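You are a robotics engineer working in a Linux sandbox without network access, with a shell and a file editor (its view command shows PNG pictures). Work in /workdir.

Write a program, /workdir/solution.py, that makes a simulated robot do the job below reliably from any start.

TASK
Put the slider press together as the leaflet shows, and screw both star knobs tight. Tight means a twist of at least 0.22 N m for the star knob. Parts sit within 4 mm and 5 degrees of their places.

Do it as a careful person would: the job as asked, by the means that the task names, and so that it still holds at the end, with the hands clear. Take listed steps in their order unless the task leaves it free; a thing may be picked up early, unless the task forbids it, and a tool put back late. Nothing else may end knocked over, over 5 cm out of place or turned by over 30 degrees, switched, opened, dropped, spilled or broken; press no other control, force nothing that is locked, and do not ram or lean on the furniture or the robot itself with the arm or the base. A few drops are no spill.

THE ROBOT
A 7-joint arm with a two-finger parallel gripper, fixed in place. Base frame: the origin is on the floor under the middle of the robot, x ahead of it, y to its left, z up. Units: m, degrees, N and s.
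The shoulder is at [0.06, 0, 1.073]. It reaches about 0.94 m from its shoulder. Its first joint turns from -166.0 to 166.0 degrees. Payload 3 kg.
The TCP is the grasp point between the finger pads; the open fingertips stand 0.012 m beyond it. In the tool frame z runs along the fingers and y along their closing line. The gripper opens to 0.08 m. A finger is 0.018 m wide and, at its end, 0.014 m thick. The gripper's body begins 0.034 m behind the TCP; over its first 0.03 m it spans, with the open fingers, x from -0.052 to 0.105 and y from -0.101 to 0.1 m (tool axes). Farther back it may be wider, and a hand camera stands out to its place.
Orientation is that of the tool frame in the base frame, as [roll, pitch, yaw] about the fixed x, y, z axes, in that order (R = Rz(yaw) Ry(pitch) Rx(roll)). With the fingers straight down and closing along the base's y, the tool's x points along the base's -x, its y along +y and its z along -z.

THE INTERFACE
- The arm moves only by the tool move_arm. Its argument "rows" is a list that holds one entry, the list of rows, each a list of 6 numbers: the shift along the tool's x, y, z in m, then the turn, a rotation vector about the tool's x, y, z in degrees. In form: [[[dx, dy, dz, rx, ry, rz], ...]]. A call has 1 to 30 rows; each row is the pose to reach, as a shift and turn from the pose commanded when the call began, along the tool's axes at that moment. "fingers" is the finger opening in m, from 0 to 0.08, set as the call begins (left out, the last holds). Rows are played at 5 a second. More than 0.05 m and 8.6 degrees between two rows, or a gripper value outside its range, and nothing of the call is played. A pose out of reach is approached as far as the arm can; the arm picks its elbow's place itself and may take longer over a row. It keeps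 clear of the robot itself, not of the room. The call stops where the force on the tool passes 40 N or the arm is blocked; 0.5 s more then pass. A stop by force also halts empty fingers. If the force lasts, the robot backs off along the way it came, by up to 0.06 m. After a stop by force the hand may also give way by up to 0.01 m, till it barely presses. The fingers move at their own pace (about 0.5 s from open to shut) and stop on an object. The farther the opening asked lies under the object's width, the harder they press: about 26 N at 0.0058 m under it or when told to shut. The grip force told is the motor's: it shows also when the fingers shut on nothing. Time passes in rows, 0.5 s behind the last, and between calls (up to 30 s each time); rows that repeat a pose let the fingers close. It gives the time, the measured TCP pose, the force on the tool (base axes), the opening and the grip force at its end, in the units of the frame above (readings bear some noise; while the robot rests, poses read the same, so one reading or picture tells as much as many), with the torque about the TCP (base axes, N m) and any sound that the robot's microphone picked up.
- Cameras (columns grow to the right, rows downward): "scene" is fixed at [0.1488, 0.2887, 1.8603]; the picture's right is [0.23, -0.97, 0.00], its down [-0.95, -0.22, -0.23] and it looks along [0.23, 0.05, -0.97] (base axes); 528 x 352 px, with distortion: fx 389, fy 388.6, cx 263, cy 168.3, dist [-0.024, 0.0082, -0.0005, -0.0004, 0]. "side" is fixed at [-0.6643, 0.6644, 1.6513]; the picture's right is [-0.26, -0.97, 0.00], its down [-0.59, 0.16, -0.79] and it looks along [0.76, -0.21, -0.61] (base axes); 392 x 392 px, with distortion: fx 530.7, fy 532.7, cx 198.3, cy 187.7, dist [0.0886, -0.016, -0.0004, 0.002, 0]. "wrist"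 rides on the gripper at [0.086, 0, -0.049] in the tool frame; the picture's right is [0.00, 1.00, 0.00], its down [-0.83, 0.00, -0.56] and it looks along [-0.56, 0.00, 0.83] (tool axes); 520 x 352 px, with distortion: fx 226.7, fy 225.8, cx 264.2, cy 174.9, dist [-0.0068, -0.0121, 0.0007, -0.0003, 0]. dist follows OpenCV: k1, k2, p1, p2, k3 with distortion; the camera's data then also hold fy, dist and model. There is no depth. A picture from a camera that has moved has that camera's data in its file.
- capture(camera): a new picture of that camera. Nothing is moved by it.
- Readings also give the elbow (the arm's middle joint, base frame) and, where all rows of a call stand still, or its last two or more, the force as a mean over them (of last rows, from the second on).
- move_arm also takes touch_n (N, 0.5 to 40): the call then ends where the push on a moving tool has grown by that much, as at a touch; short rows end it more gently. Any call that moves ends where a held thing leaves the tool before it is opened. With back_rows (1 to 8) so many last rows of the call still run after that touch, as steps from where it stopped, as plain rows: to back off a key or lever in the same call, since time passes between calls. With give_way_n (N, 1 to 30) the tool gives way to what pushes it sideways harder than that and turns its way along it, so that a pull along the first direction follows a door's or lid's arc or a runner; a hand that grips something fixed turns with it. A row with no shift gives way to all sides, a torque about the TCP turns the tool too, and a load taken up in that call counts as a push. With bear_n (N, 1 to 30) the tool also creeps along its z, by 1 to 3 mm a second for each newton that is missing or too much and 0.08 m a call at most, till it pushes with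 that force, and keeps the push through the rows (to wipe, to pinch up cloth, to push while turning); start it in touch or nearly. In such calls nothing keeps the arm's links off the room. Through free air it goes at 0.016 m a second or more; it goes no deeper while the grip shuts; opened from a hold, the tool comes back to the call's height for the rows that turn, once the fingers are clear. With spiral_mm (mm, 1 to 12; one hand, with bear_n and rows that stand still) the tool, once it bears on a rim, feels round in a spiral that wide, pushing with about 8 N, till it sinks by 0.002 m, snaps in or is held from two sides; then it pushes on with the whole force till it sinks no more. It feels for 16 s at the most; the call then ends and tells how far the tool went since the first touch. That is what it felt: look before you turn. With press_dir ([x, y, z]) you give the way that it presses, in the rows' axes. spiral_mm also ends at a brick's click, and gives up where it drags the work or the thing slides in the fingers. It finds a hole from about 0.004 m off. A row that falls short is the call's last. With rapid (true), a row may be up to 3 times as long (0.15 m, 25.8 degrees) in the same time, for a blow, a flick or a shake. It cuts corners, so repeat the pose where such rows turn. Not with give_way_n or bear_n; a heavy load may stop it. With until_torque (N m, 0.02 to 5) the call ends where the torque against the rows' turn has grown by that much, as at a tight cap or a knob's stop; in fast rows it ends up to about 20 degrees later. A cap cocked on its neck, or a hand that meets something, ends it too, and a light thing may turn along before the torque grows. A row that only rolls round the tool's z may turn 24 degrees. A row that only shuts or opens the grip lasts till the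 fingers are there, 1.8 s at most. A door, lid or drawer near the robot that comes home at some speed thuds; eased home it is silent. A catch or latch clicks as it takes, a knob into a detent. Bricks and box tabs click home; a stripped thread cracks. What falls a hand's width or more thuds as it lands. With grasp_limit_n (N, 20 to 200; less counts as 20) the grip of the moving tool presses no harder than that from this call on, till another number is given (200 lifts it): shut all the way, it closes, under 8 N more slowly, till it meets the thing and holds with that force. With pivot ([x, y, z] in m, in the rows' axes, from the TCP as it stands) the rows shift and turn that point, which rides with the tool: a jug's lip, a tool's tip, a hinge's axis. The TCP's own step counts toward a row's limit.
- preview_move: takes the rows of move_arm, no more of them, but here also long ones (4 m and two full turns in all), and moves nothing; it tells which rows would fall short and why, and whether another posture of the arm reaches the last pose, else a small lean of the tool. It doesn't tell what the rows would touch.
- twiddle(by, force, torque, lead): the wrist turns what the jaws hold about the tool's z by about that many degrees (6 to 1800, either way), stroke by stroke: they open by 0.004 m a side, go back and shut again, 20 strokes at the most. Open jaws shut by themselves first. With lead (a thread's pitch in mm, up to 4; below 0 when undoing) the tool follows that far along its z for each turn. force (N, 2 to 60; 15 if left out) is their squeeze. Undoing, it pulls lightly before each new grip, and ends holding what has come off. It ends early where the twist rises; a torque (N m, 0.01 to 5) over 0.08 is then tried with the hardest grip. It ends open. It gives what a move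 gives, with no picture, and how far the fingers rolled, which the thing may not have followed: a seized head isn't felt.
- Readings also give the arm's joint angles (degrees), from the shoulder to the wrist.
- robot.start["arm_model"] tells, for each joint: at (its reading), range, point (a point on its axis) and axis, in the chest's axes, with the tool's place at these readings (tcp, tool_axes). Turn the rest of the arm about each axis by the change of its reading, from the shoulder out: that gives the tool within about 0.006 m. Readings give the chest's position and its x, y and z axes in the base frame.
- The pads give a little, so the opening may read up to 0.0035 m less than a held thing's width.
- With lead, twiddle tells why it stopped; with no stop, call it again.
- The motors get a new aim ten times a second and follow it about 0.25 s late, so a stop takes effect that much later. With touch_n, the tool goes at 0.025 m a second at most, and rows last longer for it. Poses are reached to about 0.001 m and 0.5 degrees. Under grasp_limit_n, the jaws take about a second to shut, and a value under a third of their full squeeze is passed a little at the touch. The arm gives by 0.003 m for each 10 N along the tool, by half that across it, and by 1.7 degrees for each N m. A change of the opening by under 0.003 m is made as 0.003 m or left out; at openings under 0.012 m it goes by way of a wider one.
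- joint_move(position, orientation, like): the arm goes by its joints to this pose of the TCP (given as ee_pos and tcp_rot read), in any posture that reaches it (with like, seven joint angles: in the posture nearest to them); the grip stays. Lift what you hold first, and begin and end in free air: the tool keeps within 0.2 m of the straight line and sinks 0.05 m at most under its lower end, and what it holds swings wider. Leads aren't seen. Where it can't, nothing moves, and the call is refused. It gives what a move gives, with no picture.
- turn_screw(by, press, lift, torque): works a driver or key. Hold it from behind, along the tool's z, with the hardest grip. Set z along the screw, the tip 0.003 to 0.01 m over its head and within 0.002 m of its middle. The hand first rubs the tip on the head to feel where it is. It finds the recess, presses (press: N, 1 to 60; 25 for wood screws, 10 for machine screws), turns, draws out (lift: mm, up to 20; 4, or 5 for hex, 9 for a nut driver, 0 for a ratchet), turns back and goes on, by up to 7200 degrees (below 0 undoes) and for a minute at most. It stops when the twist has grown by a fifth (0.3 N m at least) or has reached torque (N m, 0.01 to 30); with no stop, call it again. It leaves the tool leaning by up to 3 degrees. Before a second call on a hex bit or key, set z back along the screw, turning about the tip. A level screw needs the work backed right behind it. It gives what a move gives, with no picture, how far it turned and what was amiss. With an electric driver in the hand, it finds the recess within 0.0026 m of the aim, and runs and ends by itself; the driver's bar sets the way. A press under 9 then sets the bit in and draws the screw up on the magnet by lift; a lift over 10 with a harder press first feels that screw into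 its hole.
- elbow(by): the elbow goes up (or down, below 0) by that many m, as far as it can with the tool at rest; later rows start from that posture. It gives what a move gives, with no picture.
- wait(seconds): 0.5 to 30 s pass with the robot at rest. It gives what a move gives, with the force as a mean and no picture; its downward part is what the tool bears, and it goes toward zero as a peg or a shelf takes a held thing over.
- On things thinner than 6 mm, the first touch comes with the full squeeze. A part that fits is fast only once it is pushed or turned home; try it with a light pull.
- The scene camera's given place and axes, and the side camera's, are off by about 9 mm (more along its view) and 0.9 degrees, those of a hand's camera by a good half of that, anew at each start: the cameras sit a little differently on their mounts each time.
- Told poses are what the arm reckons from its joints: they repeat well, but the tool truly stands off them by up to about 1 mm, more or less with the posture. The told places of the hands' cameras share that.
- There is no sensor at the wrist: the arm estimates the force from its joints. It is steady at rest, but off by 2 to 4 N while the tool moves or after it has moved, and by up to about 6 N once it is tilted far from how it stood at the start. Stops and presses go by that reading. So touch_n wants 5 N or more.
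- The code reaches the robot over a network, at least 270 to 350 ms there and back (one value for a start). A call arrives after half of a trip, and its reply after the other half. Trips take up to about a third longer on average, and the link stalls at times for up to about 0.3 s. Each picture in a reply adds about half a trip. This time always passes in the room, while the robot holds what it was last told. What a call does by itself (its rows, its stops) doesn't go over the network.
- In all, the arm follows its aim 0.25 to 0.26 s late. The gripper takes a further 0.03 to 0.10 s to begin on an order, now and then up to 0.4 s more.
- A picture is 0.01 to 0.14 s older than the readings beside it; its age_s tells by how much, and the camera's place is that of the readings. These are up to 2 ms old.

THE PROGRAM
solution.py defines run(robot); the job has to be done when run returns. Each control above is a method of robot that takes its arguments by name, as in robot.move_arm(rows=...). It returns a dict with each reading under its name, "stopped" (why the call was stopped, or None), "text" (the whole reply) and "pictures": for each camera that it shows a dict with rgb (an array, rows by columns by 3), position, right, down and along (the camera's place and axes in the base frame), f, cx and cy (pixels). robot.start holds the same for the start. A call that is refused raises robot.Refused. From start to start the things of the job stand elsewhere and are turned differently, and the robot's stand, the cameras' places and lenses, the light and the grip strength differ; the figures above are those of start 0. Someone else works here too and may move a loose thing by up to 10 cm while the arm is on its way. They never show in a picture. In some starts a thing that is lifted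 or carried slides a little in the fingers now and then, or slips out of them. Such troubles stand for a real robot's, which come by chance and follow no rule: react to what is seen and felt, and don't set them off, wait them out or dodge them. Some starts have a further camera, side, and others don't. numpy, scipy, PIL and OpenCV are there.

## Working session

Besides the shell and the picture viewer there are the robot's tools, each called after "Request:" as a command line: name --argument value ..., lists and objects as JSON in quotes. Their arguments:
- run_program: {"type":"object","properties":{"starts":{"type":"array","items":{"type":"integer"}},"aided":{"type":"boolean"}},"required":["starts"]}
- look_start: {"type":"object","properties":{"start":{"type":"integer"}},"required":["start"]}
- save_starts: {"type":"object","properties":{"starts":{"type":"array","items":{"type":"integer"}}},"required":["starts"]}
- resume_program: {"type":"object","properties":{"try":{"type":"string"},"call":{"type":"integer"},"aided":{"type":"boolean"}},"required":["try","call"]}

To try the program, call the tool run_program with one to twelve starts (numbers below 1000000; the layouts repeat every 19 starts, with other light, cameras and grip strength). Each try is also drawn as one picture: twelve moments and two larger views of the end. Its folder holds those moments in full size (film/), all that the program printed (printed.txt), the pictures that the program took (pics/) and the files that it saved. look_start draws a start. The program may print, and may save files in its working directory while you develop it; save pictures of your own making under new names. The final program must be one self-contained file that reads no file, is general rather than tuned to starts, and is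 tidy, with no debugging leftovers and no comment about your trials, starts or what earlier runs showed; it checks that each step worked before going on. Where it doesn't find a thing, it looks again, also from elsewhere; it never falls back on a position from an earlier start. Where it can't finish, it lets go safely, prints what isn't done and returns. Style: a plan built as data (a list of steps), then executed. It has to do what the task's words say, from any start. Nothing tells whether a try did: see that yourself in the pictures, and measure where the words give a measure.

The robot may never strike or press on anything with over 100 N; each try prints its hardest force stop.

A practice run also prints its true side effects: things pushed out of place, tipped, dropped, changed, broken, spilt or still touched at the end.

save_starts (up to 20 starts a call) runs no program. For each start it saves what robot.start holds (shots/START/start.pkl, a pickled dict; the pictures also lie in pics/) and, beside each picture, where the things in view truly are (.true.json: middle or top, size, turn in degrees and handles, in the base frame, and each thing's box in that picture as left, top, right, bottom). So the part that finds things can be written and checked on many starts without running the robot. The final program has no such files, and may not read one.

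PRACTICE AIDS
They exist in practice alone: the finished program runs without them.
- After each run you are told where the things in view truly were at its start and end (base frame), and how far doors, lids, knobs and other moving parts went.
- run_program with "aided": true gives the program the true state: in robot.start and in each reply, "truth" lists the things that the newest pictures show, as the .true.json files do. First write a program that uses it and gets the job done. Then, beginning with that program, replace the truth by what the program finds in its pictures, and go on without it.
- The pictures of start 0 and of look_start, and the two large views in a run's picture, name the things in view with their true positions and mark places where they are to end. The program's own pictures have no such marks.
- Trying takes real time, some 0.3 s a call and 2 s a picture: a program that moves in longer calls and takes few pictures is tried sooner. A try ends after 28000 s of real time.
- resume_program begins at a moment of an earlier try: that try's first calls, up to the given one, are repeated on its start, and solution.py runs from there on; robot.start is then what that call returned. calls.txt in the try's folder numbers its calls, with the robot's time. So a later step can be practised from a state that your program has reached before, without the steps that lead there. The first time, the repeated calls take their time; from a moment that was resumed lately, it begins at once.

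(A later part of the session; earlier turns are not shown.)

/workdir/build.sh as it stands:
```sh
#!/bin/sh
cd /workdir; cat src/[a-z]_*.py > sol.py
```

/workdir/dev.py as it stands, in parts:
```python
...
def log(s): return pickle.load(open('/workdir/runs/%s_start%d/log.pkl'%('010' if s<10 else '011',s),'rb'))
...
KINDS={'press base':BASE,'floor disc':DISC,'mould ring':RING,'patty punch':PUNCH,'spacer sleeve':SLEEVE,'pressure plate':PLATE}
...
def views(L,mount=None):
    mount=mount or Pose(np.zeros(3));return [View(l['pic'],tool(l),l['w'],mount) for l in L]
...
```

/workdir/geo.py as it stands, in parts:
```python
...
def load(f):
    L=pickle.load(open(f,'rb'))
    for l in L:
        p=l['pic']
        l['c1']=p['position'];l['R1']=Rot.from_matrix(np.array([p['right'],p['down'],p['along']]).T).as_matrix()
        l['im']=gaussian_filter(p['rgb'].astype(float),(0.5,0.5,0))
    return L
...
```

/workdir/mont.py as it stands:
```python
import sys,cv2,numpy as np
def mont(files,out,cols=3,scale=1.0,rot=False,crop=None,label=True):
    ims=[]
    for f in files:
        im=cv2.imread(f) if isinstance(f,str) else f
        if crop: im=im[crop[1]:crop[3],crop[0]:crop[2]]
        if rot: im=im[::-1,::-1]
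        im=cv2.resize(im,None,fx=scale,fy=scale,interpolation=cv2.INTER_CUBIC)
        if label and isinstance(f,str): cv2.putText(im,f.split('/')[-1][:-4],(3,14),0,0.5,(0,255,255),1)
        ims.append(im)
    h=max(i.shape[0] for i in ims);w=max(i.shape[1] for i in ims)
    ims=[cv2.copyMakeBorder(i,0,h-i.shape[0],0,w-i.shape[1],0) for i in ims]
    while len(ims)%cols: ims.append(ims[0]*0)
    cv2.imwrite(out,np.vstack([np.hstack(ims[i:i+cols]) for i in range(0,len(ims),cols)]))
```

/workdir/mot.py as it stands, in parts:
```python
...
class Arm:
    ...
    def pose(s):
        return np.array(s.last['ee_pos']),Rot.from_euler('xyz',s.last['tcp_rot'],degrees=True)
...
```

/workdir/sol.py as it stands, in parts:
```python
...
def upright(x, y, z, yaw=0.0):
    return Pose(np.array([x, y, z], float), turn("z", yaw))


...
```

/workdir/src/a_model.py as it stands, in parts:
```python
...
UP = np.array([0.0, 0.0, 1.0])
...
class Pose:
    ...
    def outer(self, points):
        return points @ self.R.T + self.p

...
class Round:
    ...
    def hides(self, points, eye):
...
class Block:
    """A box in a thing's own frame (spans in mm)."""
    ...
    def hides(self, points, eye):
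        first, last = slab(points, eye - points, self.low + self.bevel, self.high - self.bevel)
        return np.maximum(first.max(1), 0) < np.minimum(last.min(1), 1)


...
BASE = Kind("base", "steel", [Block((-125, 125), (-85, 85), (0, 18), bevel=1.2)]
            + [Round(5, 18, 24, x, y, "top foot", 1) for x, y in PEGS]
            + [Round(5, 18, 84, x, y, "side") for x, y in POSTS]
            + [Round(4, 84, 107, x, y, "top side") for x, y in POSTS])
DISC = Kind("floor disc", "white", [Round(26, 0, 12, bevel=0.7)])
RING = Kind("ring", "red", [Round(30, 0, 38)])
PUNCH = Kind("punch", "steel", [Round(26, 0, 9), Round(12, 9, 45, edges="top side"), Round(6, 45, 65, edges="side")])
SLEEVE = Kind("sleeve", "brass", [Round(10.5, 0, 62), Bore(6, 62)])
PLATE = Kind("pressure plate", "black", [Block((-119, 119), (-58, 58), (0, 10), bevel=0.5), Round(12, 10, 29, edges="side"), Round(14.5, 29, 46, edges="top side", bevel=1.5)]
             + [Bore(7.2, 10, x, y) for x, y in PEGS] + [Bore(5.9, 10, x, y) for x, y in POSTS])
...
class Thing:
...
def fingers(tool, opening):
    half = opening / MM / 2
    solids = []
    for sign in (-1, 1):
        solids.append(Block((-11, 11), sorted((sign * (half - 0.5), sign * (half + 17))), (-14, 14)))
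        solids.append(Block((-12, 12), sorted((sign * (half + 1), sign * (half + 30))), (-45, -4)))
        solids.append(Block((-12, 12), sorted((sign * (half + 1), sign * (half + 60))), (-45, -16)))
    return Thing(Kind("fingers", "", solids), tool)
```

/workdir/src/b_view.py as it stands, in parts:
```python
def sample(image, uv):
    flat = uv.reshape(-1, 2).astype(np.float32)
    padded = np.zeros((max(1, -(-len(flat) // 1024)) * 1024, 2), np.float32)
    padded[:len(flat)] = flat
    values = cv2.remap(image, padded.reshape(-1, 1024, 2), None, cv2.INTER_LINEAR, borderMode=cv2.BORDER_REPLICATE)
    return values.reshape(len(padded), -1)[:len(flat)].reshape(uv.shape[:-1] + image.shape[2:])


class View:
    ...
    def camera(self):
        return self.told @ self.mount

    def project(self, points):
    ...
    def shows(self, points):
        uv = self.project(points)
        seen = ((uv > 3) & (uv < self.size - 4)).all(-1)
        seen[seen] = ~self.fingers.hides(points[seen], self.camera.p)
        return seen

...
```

View /workdir/v/a.png

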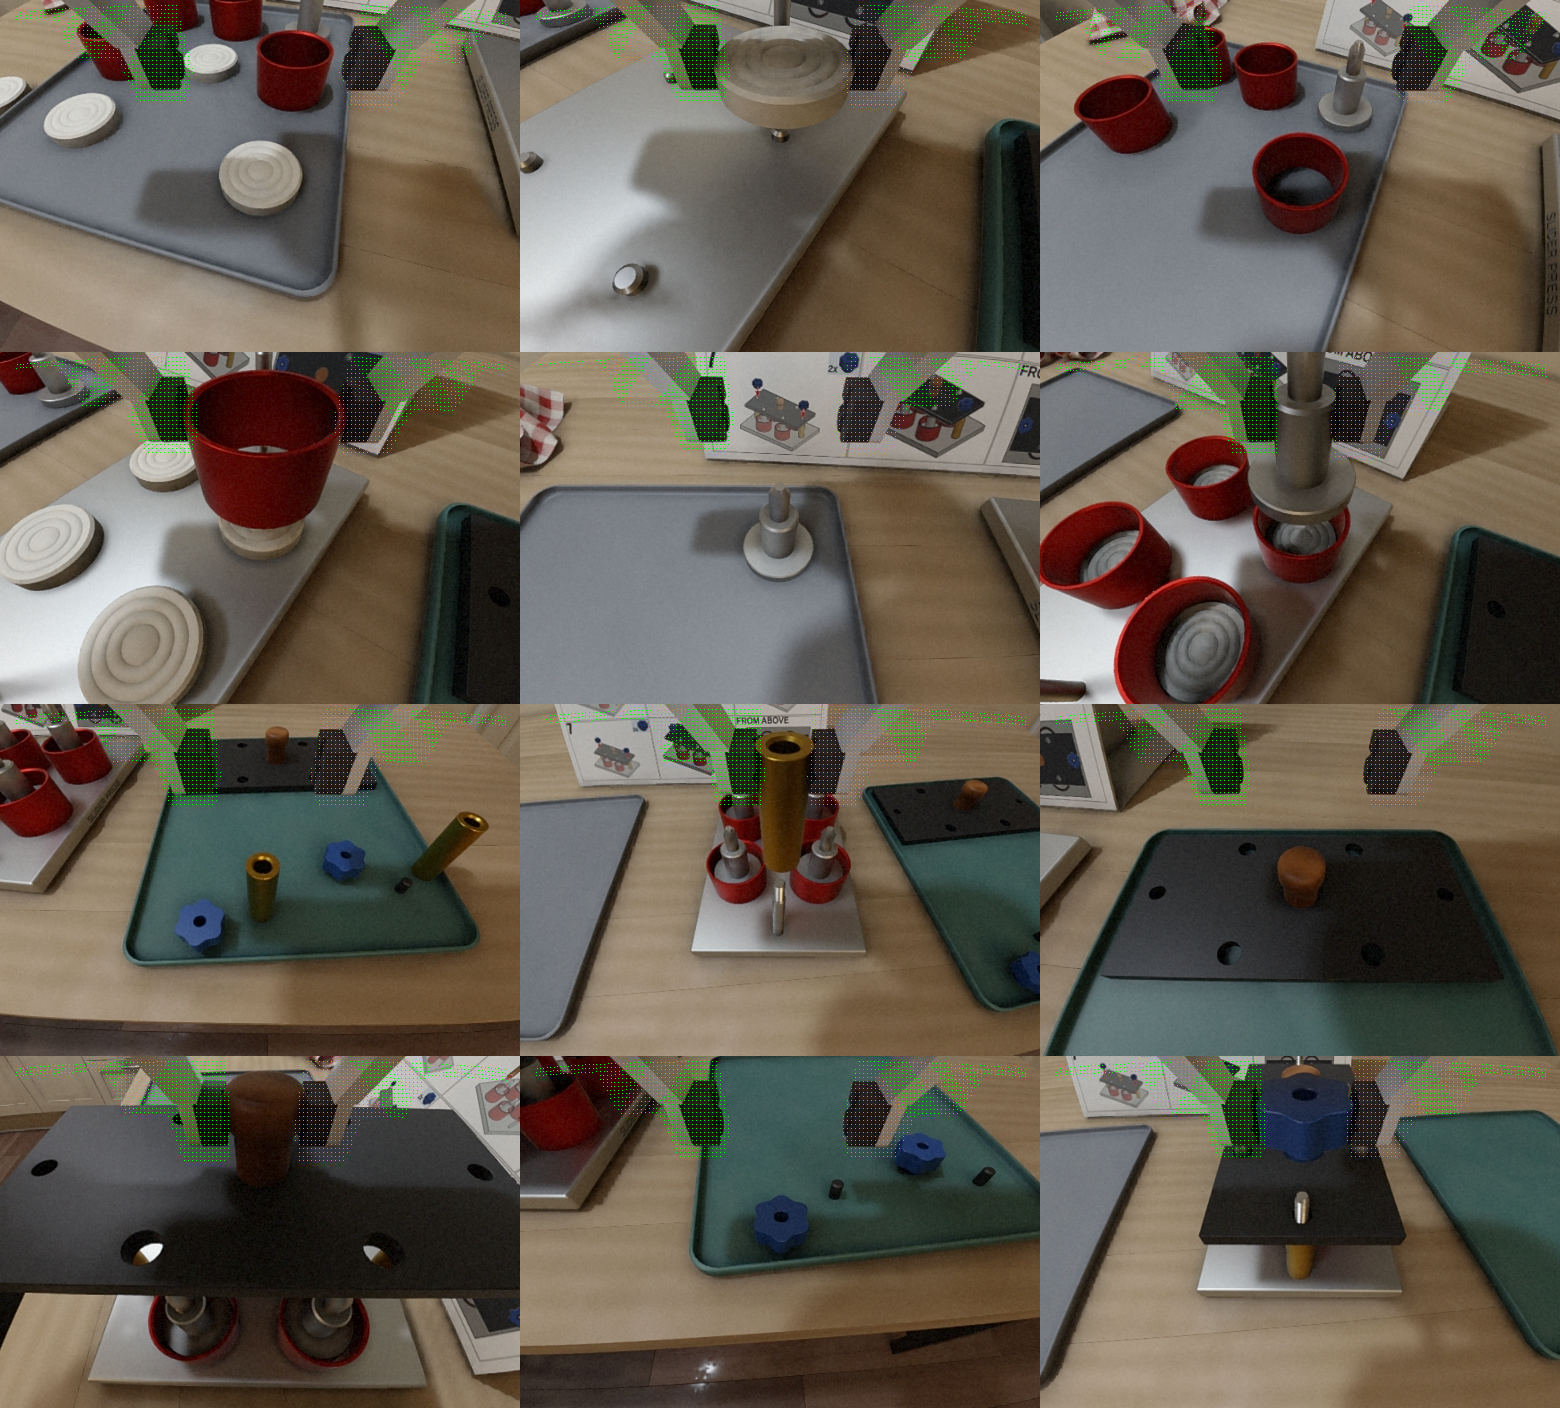

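```bash
cd /workdir; python3 - <<'E'
s=open('src/a_model.py').read()
s=s.replace("Block((-11, 11), sorted((sign * (half - 0.5), sign * (half + 17))), (-14, 14))","Block((-9.5, 9.5), sorted((sign * (half + 0.5), sign * (half + 17))), (-14, 13))")
open('src/a_model.py','w').write(s)
E
./build.sh; cat >> dev.py <<'E'
def cal(s):
    M=pickle.load(open('/workdir/cal.pkl','rb'));KN={k.name:k for k in KINDS.values()}
    return views(log(s),Pose(M[s][0],M[s][1])),[Thing(KN[n],Pose(p,R)) for n,p,R in M[s][2]]
E
cat > /tmp/c6.py <<'E'
import sys,time;sys.path.insert(0,'/workdir')
from dev import *
import collections
rng=np.random.default_rng(0)
D=collections.defaultdict(list);W=[]
def feat(rgb):
    l=np.log(rgb+4);return np.stack([l[...,0]-l[...,1],l[...,2]-l[...,1],l.mean(-1)],-1)
for s in range(19):
    V,T=cal(s);b=T[[t.kind for t in T].index(BASE)];pl=T[[t.kind for t in T].index(PLATE)]
    u=np.array([.707,-.707,0]);w=np.array([.707,.707,0]);ws=[]
    for v in V[:9]:
        F=feat(cv2.GaussianBlur(v.rgb,(0,0),.8))
        # wood reference: median of warm pixels
        m=(F[...,0]>.03)&(F[...,0]<.5)&(F[...,1]<-.15)&(F[...,1]>-.7)&(F[...,2]>np.percentile(F[...,2],40))
        wood=np.median(F[m],0);ws.append(wood)
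        def add(n,P,own=None):
            ok=v.shows(P)&(np.linalg.norm(P-v.camera.p,axis=1)<.48)
            for t in T:
                if t is not own: ok&=~t.hides(P,v.camera.p)
            if ok.any(): D[n].append(sample(F,v.project(P[ok]))-wood)
        R=lambda n,a,b:rng.uniform(a,b,(n,1))
        for t in T:
            a=rng.uniform(0,6.28,30);o=np.c_[np.cos(a),np.sin(a),0*a]
            if t.kind is DISC: add('disc',t.pose.p+o*R(30,0,.022)+.012*UP,t)
            if t.kind is RING: add('ring',t.pose.p+o*.028+R(30,.015,.025)*UP,t)
            if t.kind is PUNCH: add('punch',t.pose.p+o*R(30,0,.022)+.009*UP,t);add('stem',t.pose.p+o*.008+R(30,.01,.045)*UP,t)
            if t.kind is SLEEVE: add('sleeve',t.pose.p+o*.007+R(30,.005,.05)*UP,t)
            if t.kind is PLATE: add('plate',t.pose.outer(np.c_[R(50,-.11,.11),R(50,-.05,.05),R(50,.01,.01)]),t);add('handle',t.pose.p+o*.01+.04*UP,t)
            if t.kind is BASE: add('base',t.pose.outer(np.c_[R(50,-.11,.11),R(50,-.08,.08),R(50,.018,.018)]),t)
        add('teal',pl.pose.p+u*R(100,-.1,.1)+w*R(100,-.2,-.08)+.001*UP)
        add('grey',pl.pose.p+u*(R(100,-.08,.08)-.61)+w*R(100,-.2,0)+.001*UP)
        add('wood',pl.pose.p+u*R(100,-.05,.2)+w*R(100,.1,.2))
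        add('wood',b.pose.p+u*R(100,-.05,.05)+w*R(100,-.17,-.15))
        m=(F[...,1]-wood[1]>.75)&(F[...,0]-wood[0]<-.35)
        D['blue?'].append((F[m]-wood)[::5])
    W.append(np.r_[np.mean(ws,0),np.std(ws,0)])
print(np.array(W))
im=np.full((900,1800,3),255,np.uint8)
cols=dict(disc=(255,200,0),ring=(0,0,255),punch=(255,0,255),stem=(160,0,160),sleeve=(0,200,220),plate=(0,0,0),handle=(0,120,255),base=(150,150,150),teal=(120,140,0),grey=(200,120,120),wood=(60,110,160));cols['blue?']=(255,0,0)
A=[]
for n in D:
    a=np.vstack(D[n]);print('%-7s'%n,len(a),*[np.percentile(a[:,k],[2,10,50,90,98]) for k in range(3)])
    A+=[(x,cols[n]) for x in a[rng.choice(len(a),2500)]]
for i in rng.permutation(len(A)):
    x,c=A[i];cv2.circle(im,(int(450+x[0]*350),int(450-x[1]*350)),1,c,-1);cv2.circle(im,(int(1400+x[2]*200),int(450-x[1]*350)),1,c,-1)
cv2.imwrite('v/a.png',im)
E
python3 /tmp/c6.py
```

```text
[[ 0.16 -0.24  4.75  0.02  0.03  0.13]
 [ 0.21 -0.24  4.75  0.01  0.02  0.12]
 [ 0.22 -0.29  4.72  0.02  0.03  0.09]
 [ 0.19 -0.28  4.69  0.02  0.03  0.09]
 [ 0.25 -0.32  4.78  0.02  0.04  0.08]
 [ 0.2  -0.23  4.75  0.01  0.03  0.12]
 [ 0.15 -0.26  4.85  0.01  0.03  0.09]
 [ 0.19 -0.35  4.58  0.01  0.03  0.07]
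 [ 0.17 -0.28  4.85  0.01  0.02  0.09]
 [ 0.2  -0.25  4.7   0.01  0.02  0.14]
 [ 0.26 -0.35  4.66  0.02  0.03  0.1 ]
 [ 0.2  -0.33  4.68  0.02  0.04  0.08]
 [ 0.14 -0.29  5.01  0.02  0.03  0.11]
 [ 0.27 -0.35  4.6   0.02  0.04  0.08]
 [ 0.27 -0.3   4.73  0.01  0.03  0.14]
 [ 0.24 -0.31  4.7   0.02  0.03  0.12]
 [ 0.23 -0.3   4.94  0.01  0.03  0.1 ]
 [ 0.27 -0.35  4.71  0.02  0.03  0.12]
 [ 0.18 -0.27  4.81  0.01  0.03  0.1 ]]
base    6937 [-0.23 -0.2  -0.14 -0.04  0.  ] [-0.    0.06  0.21  0.29  0.33] [-0.76 -0.53  0.14  0.65  0.76]
punch   9318 [-0.22 -0.18 -0.12 -0.05  0.  ] [-0.02  0.05  0.17  0.25  0.32] [-0.98 -0.79 -0.41  0.05  0.38]
stem    9150 [-0.28 -0.2  -0.13 -0.06 -0.01] [-0.01  0.07  0.17  0.25  0.31] [-1.   -0.78 -0.42  0.03  0.31]
plate   3431 [-0.27 -0.17 -0.1   0.01  0.48] [-0.49  0.06  0.2   0.3   0.33] [-2.2  -1.91 -1.54 -1.03 -0.72]
handle  1791 [0.28 0.31 0.38 0.47 0.53] [-0.65 -0.59 -0.46 -0.27 -0.1 ] [-1.34 -1.1  -0.6  -0.33 -0.24]
sleeve  3474 [-0.37 -0.24  0.06  0.39  0.53] [-1.51 -1.33 -0.99 -0.5  -0.15] [-2.45 -2.06 -1.64 -0.94 -0.14]
teal    5988 [-0.7  -0.61 -0.55 -0.48 -0.33] [-0.    0.05  0.16  0.29  0.89] [-1.53 -1.19 -0.73 -0.21 -0.11]
wood    11440 [-0.06 -0.03  0.01  0.08  0.14] [-0.18 -0.14 -0.01  0.08  0.13] [-1.02 -0.31  0.06  0.2   0.35]
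blue?   15704 [-0.94 -0.82 -0.68 -0.47 -0.38] [0.76 0.79 0.91 1.02 1.14] [-2.22 -1.75 -1.01 -0.45 -0.15]
disc    7694 [-0.21 -0.17 -0.15 -0.11 -0.09] [0.11 0.14 0.22 0.24 0.26] [0.18 0.29 0.51 0.58 0.62]
ring    7342 [0.33 0.67 1.39 1.86 2.04] [-0.19  0.01  0.18  0.28  0.35] [-2.69 -2.51 -2.   -1.06 -0.77]
grey    5074 [-0.2  -0.19 -0.18 -0.12  0.03] [0.19 0.23 0.29 0.31 0.32] [-0.81 -0.53 -0.13  0.    0.06]
```

View /workdir/v/a.png

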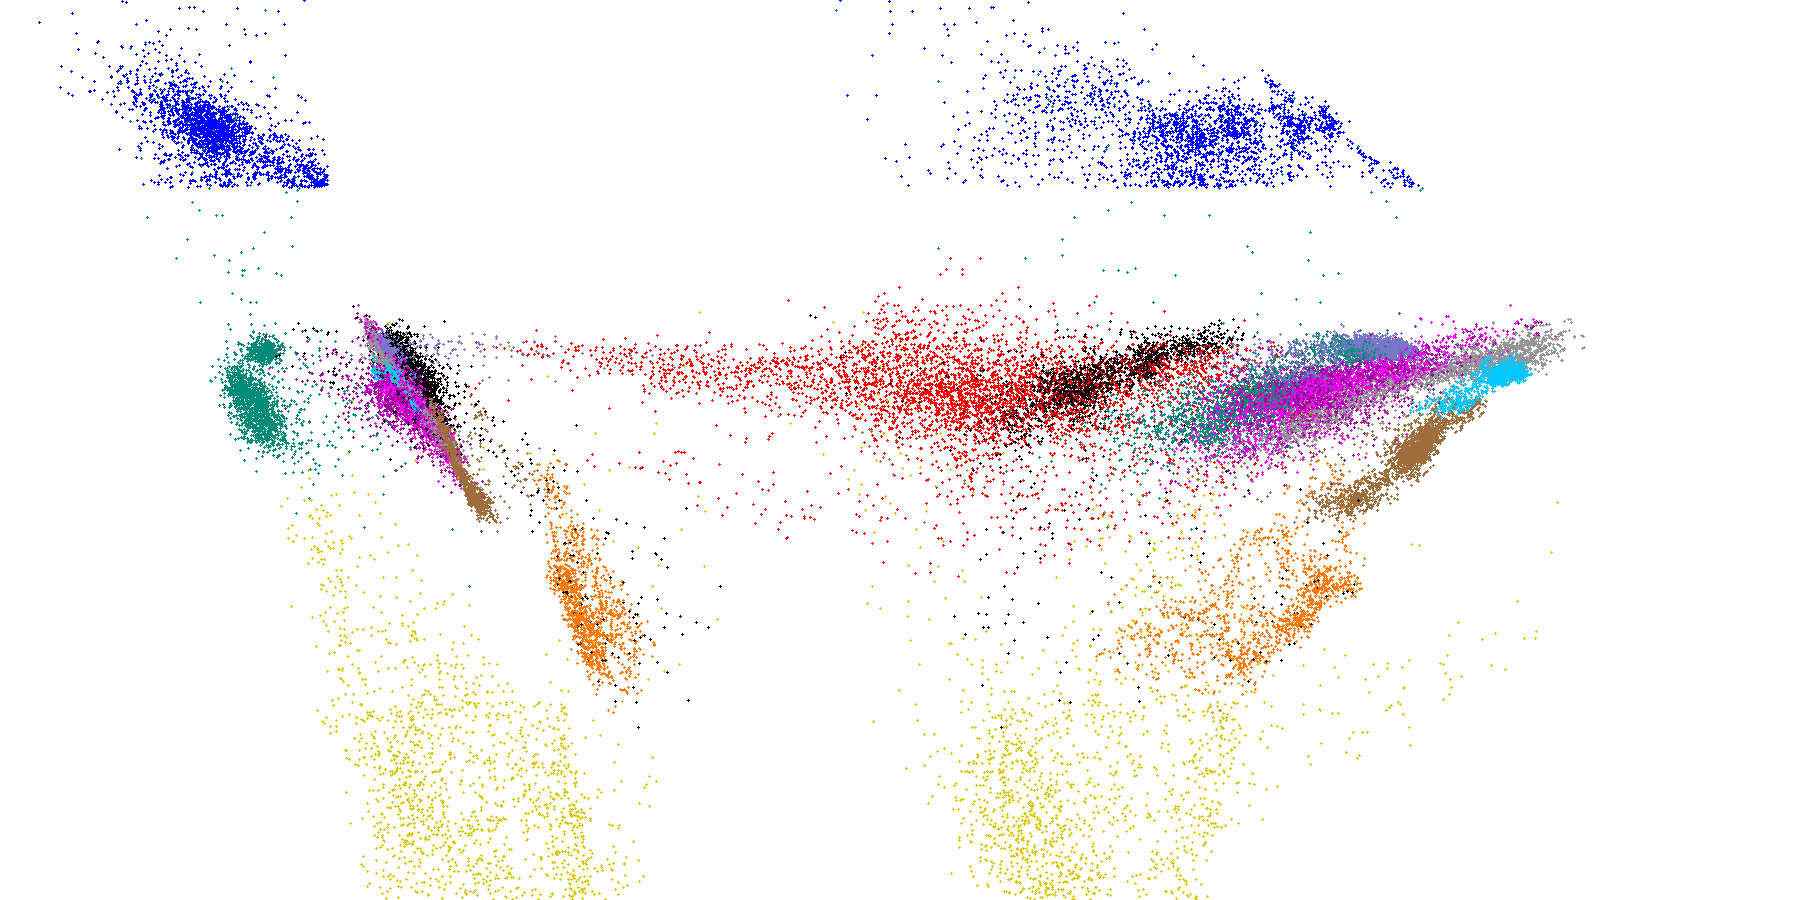

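```bash
cd /workdir; cat > /tmp/c7.py <<'E'
import sys,time;sys.path.insert(0,'/workdir')
from dev import *
V,T=cal(6);pl=[t for t in T if t.kind is PLATE][0];print(pl.pose.p,pl.pose.yaw)
def ortho(vs,F,x0,x1,y0,y1,z,res=.0005):
    X,Y=np.meshgrid(np.arange(x0,x1,res),np.arange(y1,y0,-res));P=F.outer(np.stack([X,Y,0*X],-1));
    if z is not None: P[...,2]=z
    acc=0;n=0
    for v in vs:
        ok=v.shows(P.reshape(-1,3)).reshape(X.shape)[...,None];acc=acc+sample(v.rgb,v.project(P))*ok;n=n+ok
    im=(255*(acc/np.maximum(n,1)/255)**.7).astype(np.uint8)[...,::-1].copy()
    for x in np.arange(np.ceil(x0*20)/20,x1,.05):
        for y in np.arange(np.ceil(y0*20)/20,y1,.05):
            c=(int((x-x0)/res),int((y1-y)/res));cv2.circle(im,c,2,(0,255,0),-1);cv2.putText(im,'%d,%d'%(round(x*1000),round(y*1000)),c,0,.33,(0,255,255),1)
    return im
F=upright(*pl.pose.p,-45)
a=ortho([V[0],V[1],V[2]],F,-.17,.17,-.28,.1,.752);b=ortho([V[2],V[3],V[4]],F,-.8,-.45,-.29,.1,.752)
mont([a,b],'v/a.png',2)
L=pickle.load(open('runs/010_start0/log.pkl','rb'))
E
python3 /tmp/c7.py; grep -il leaflet runs/*/*.txt shots/*/pics/*.json 2>/dev/null| head
```

```text
[0.78 0.28 0.74] -45.038147625404456
```

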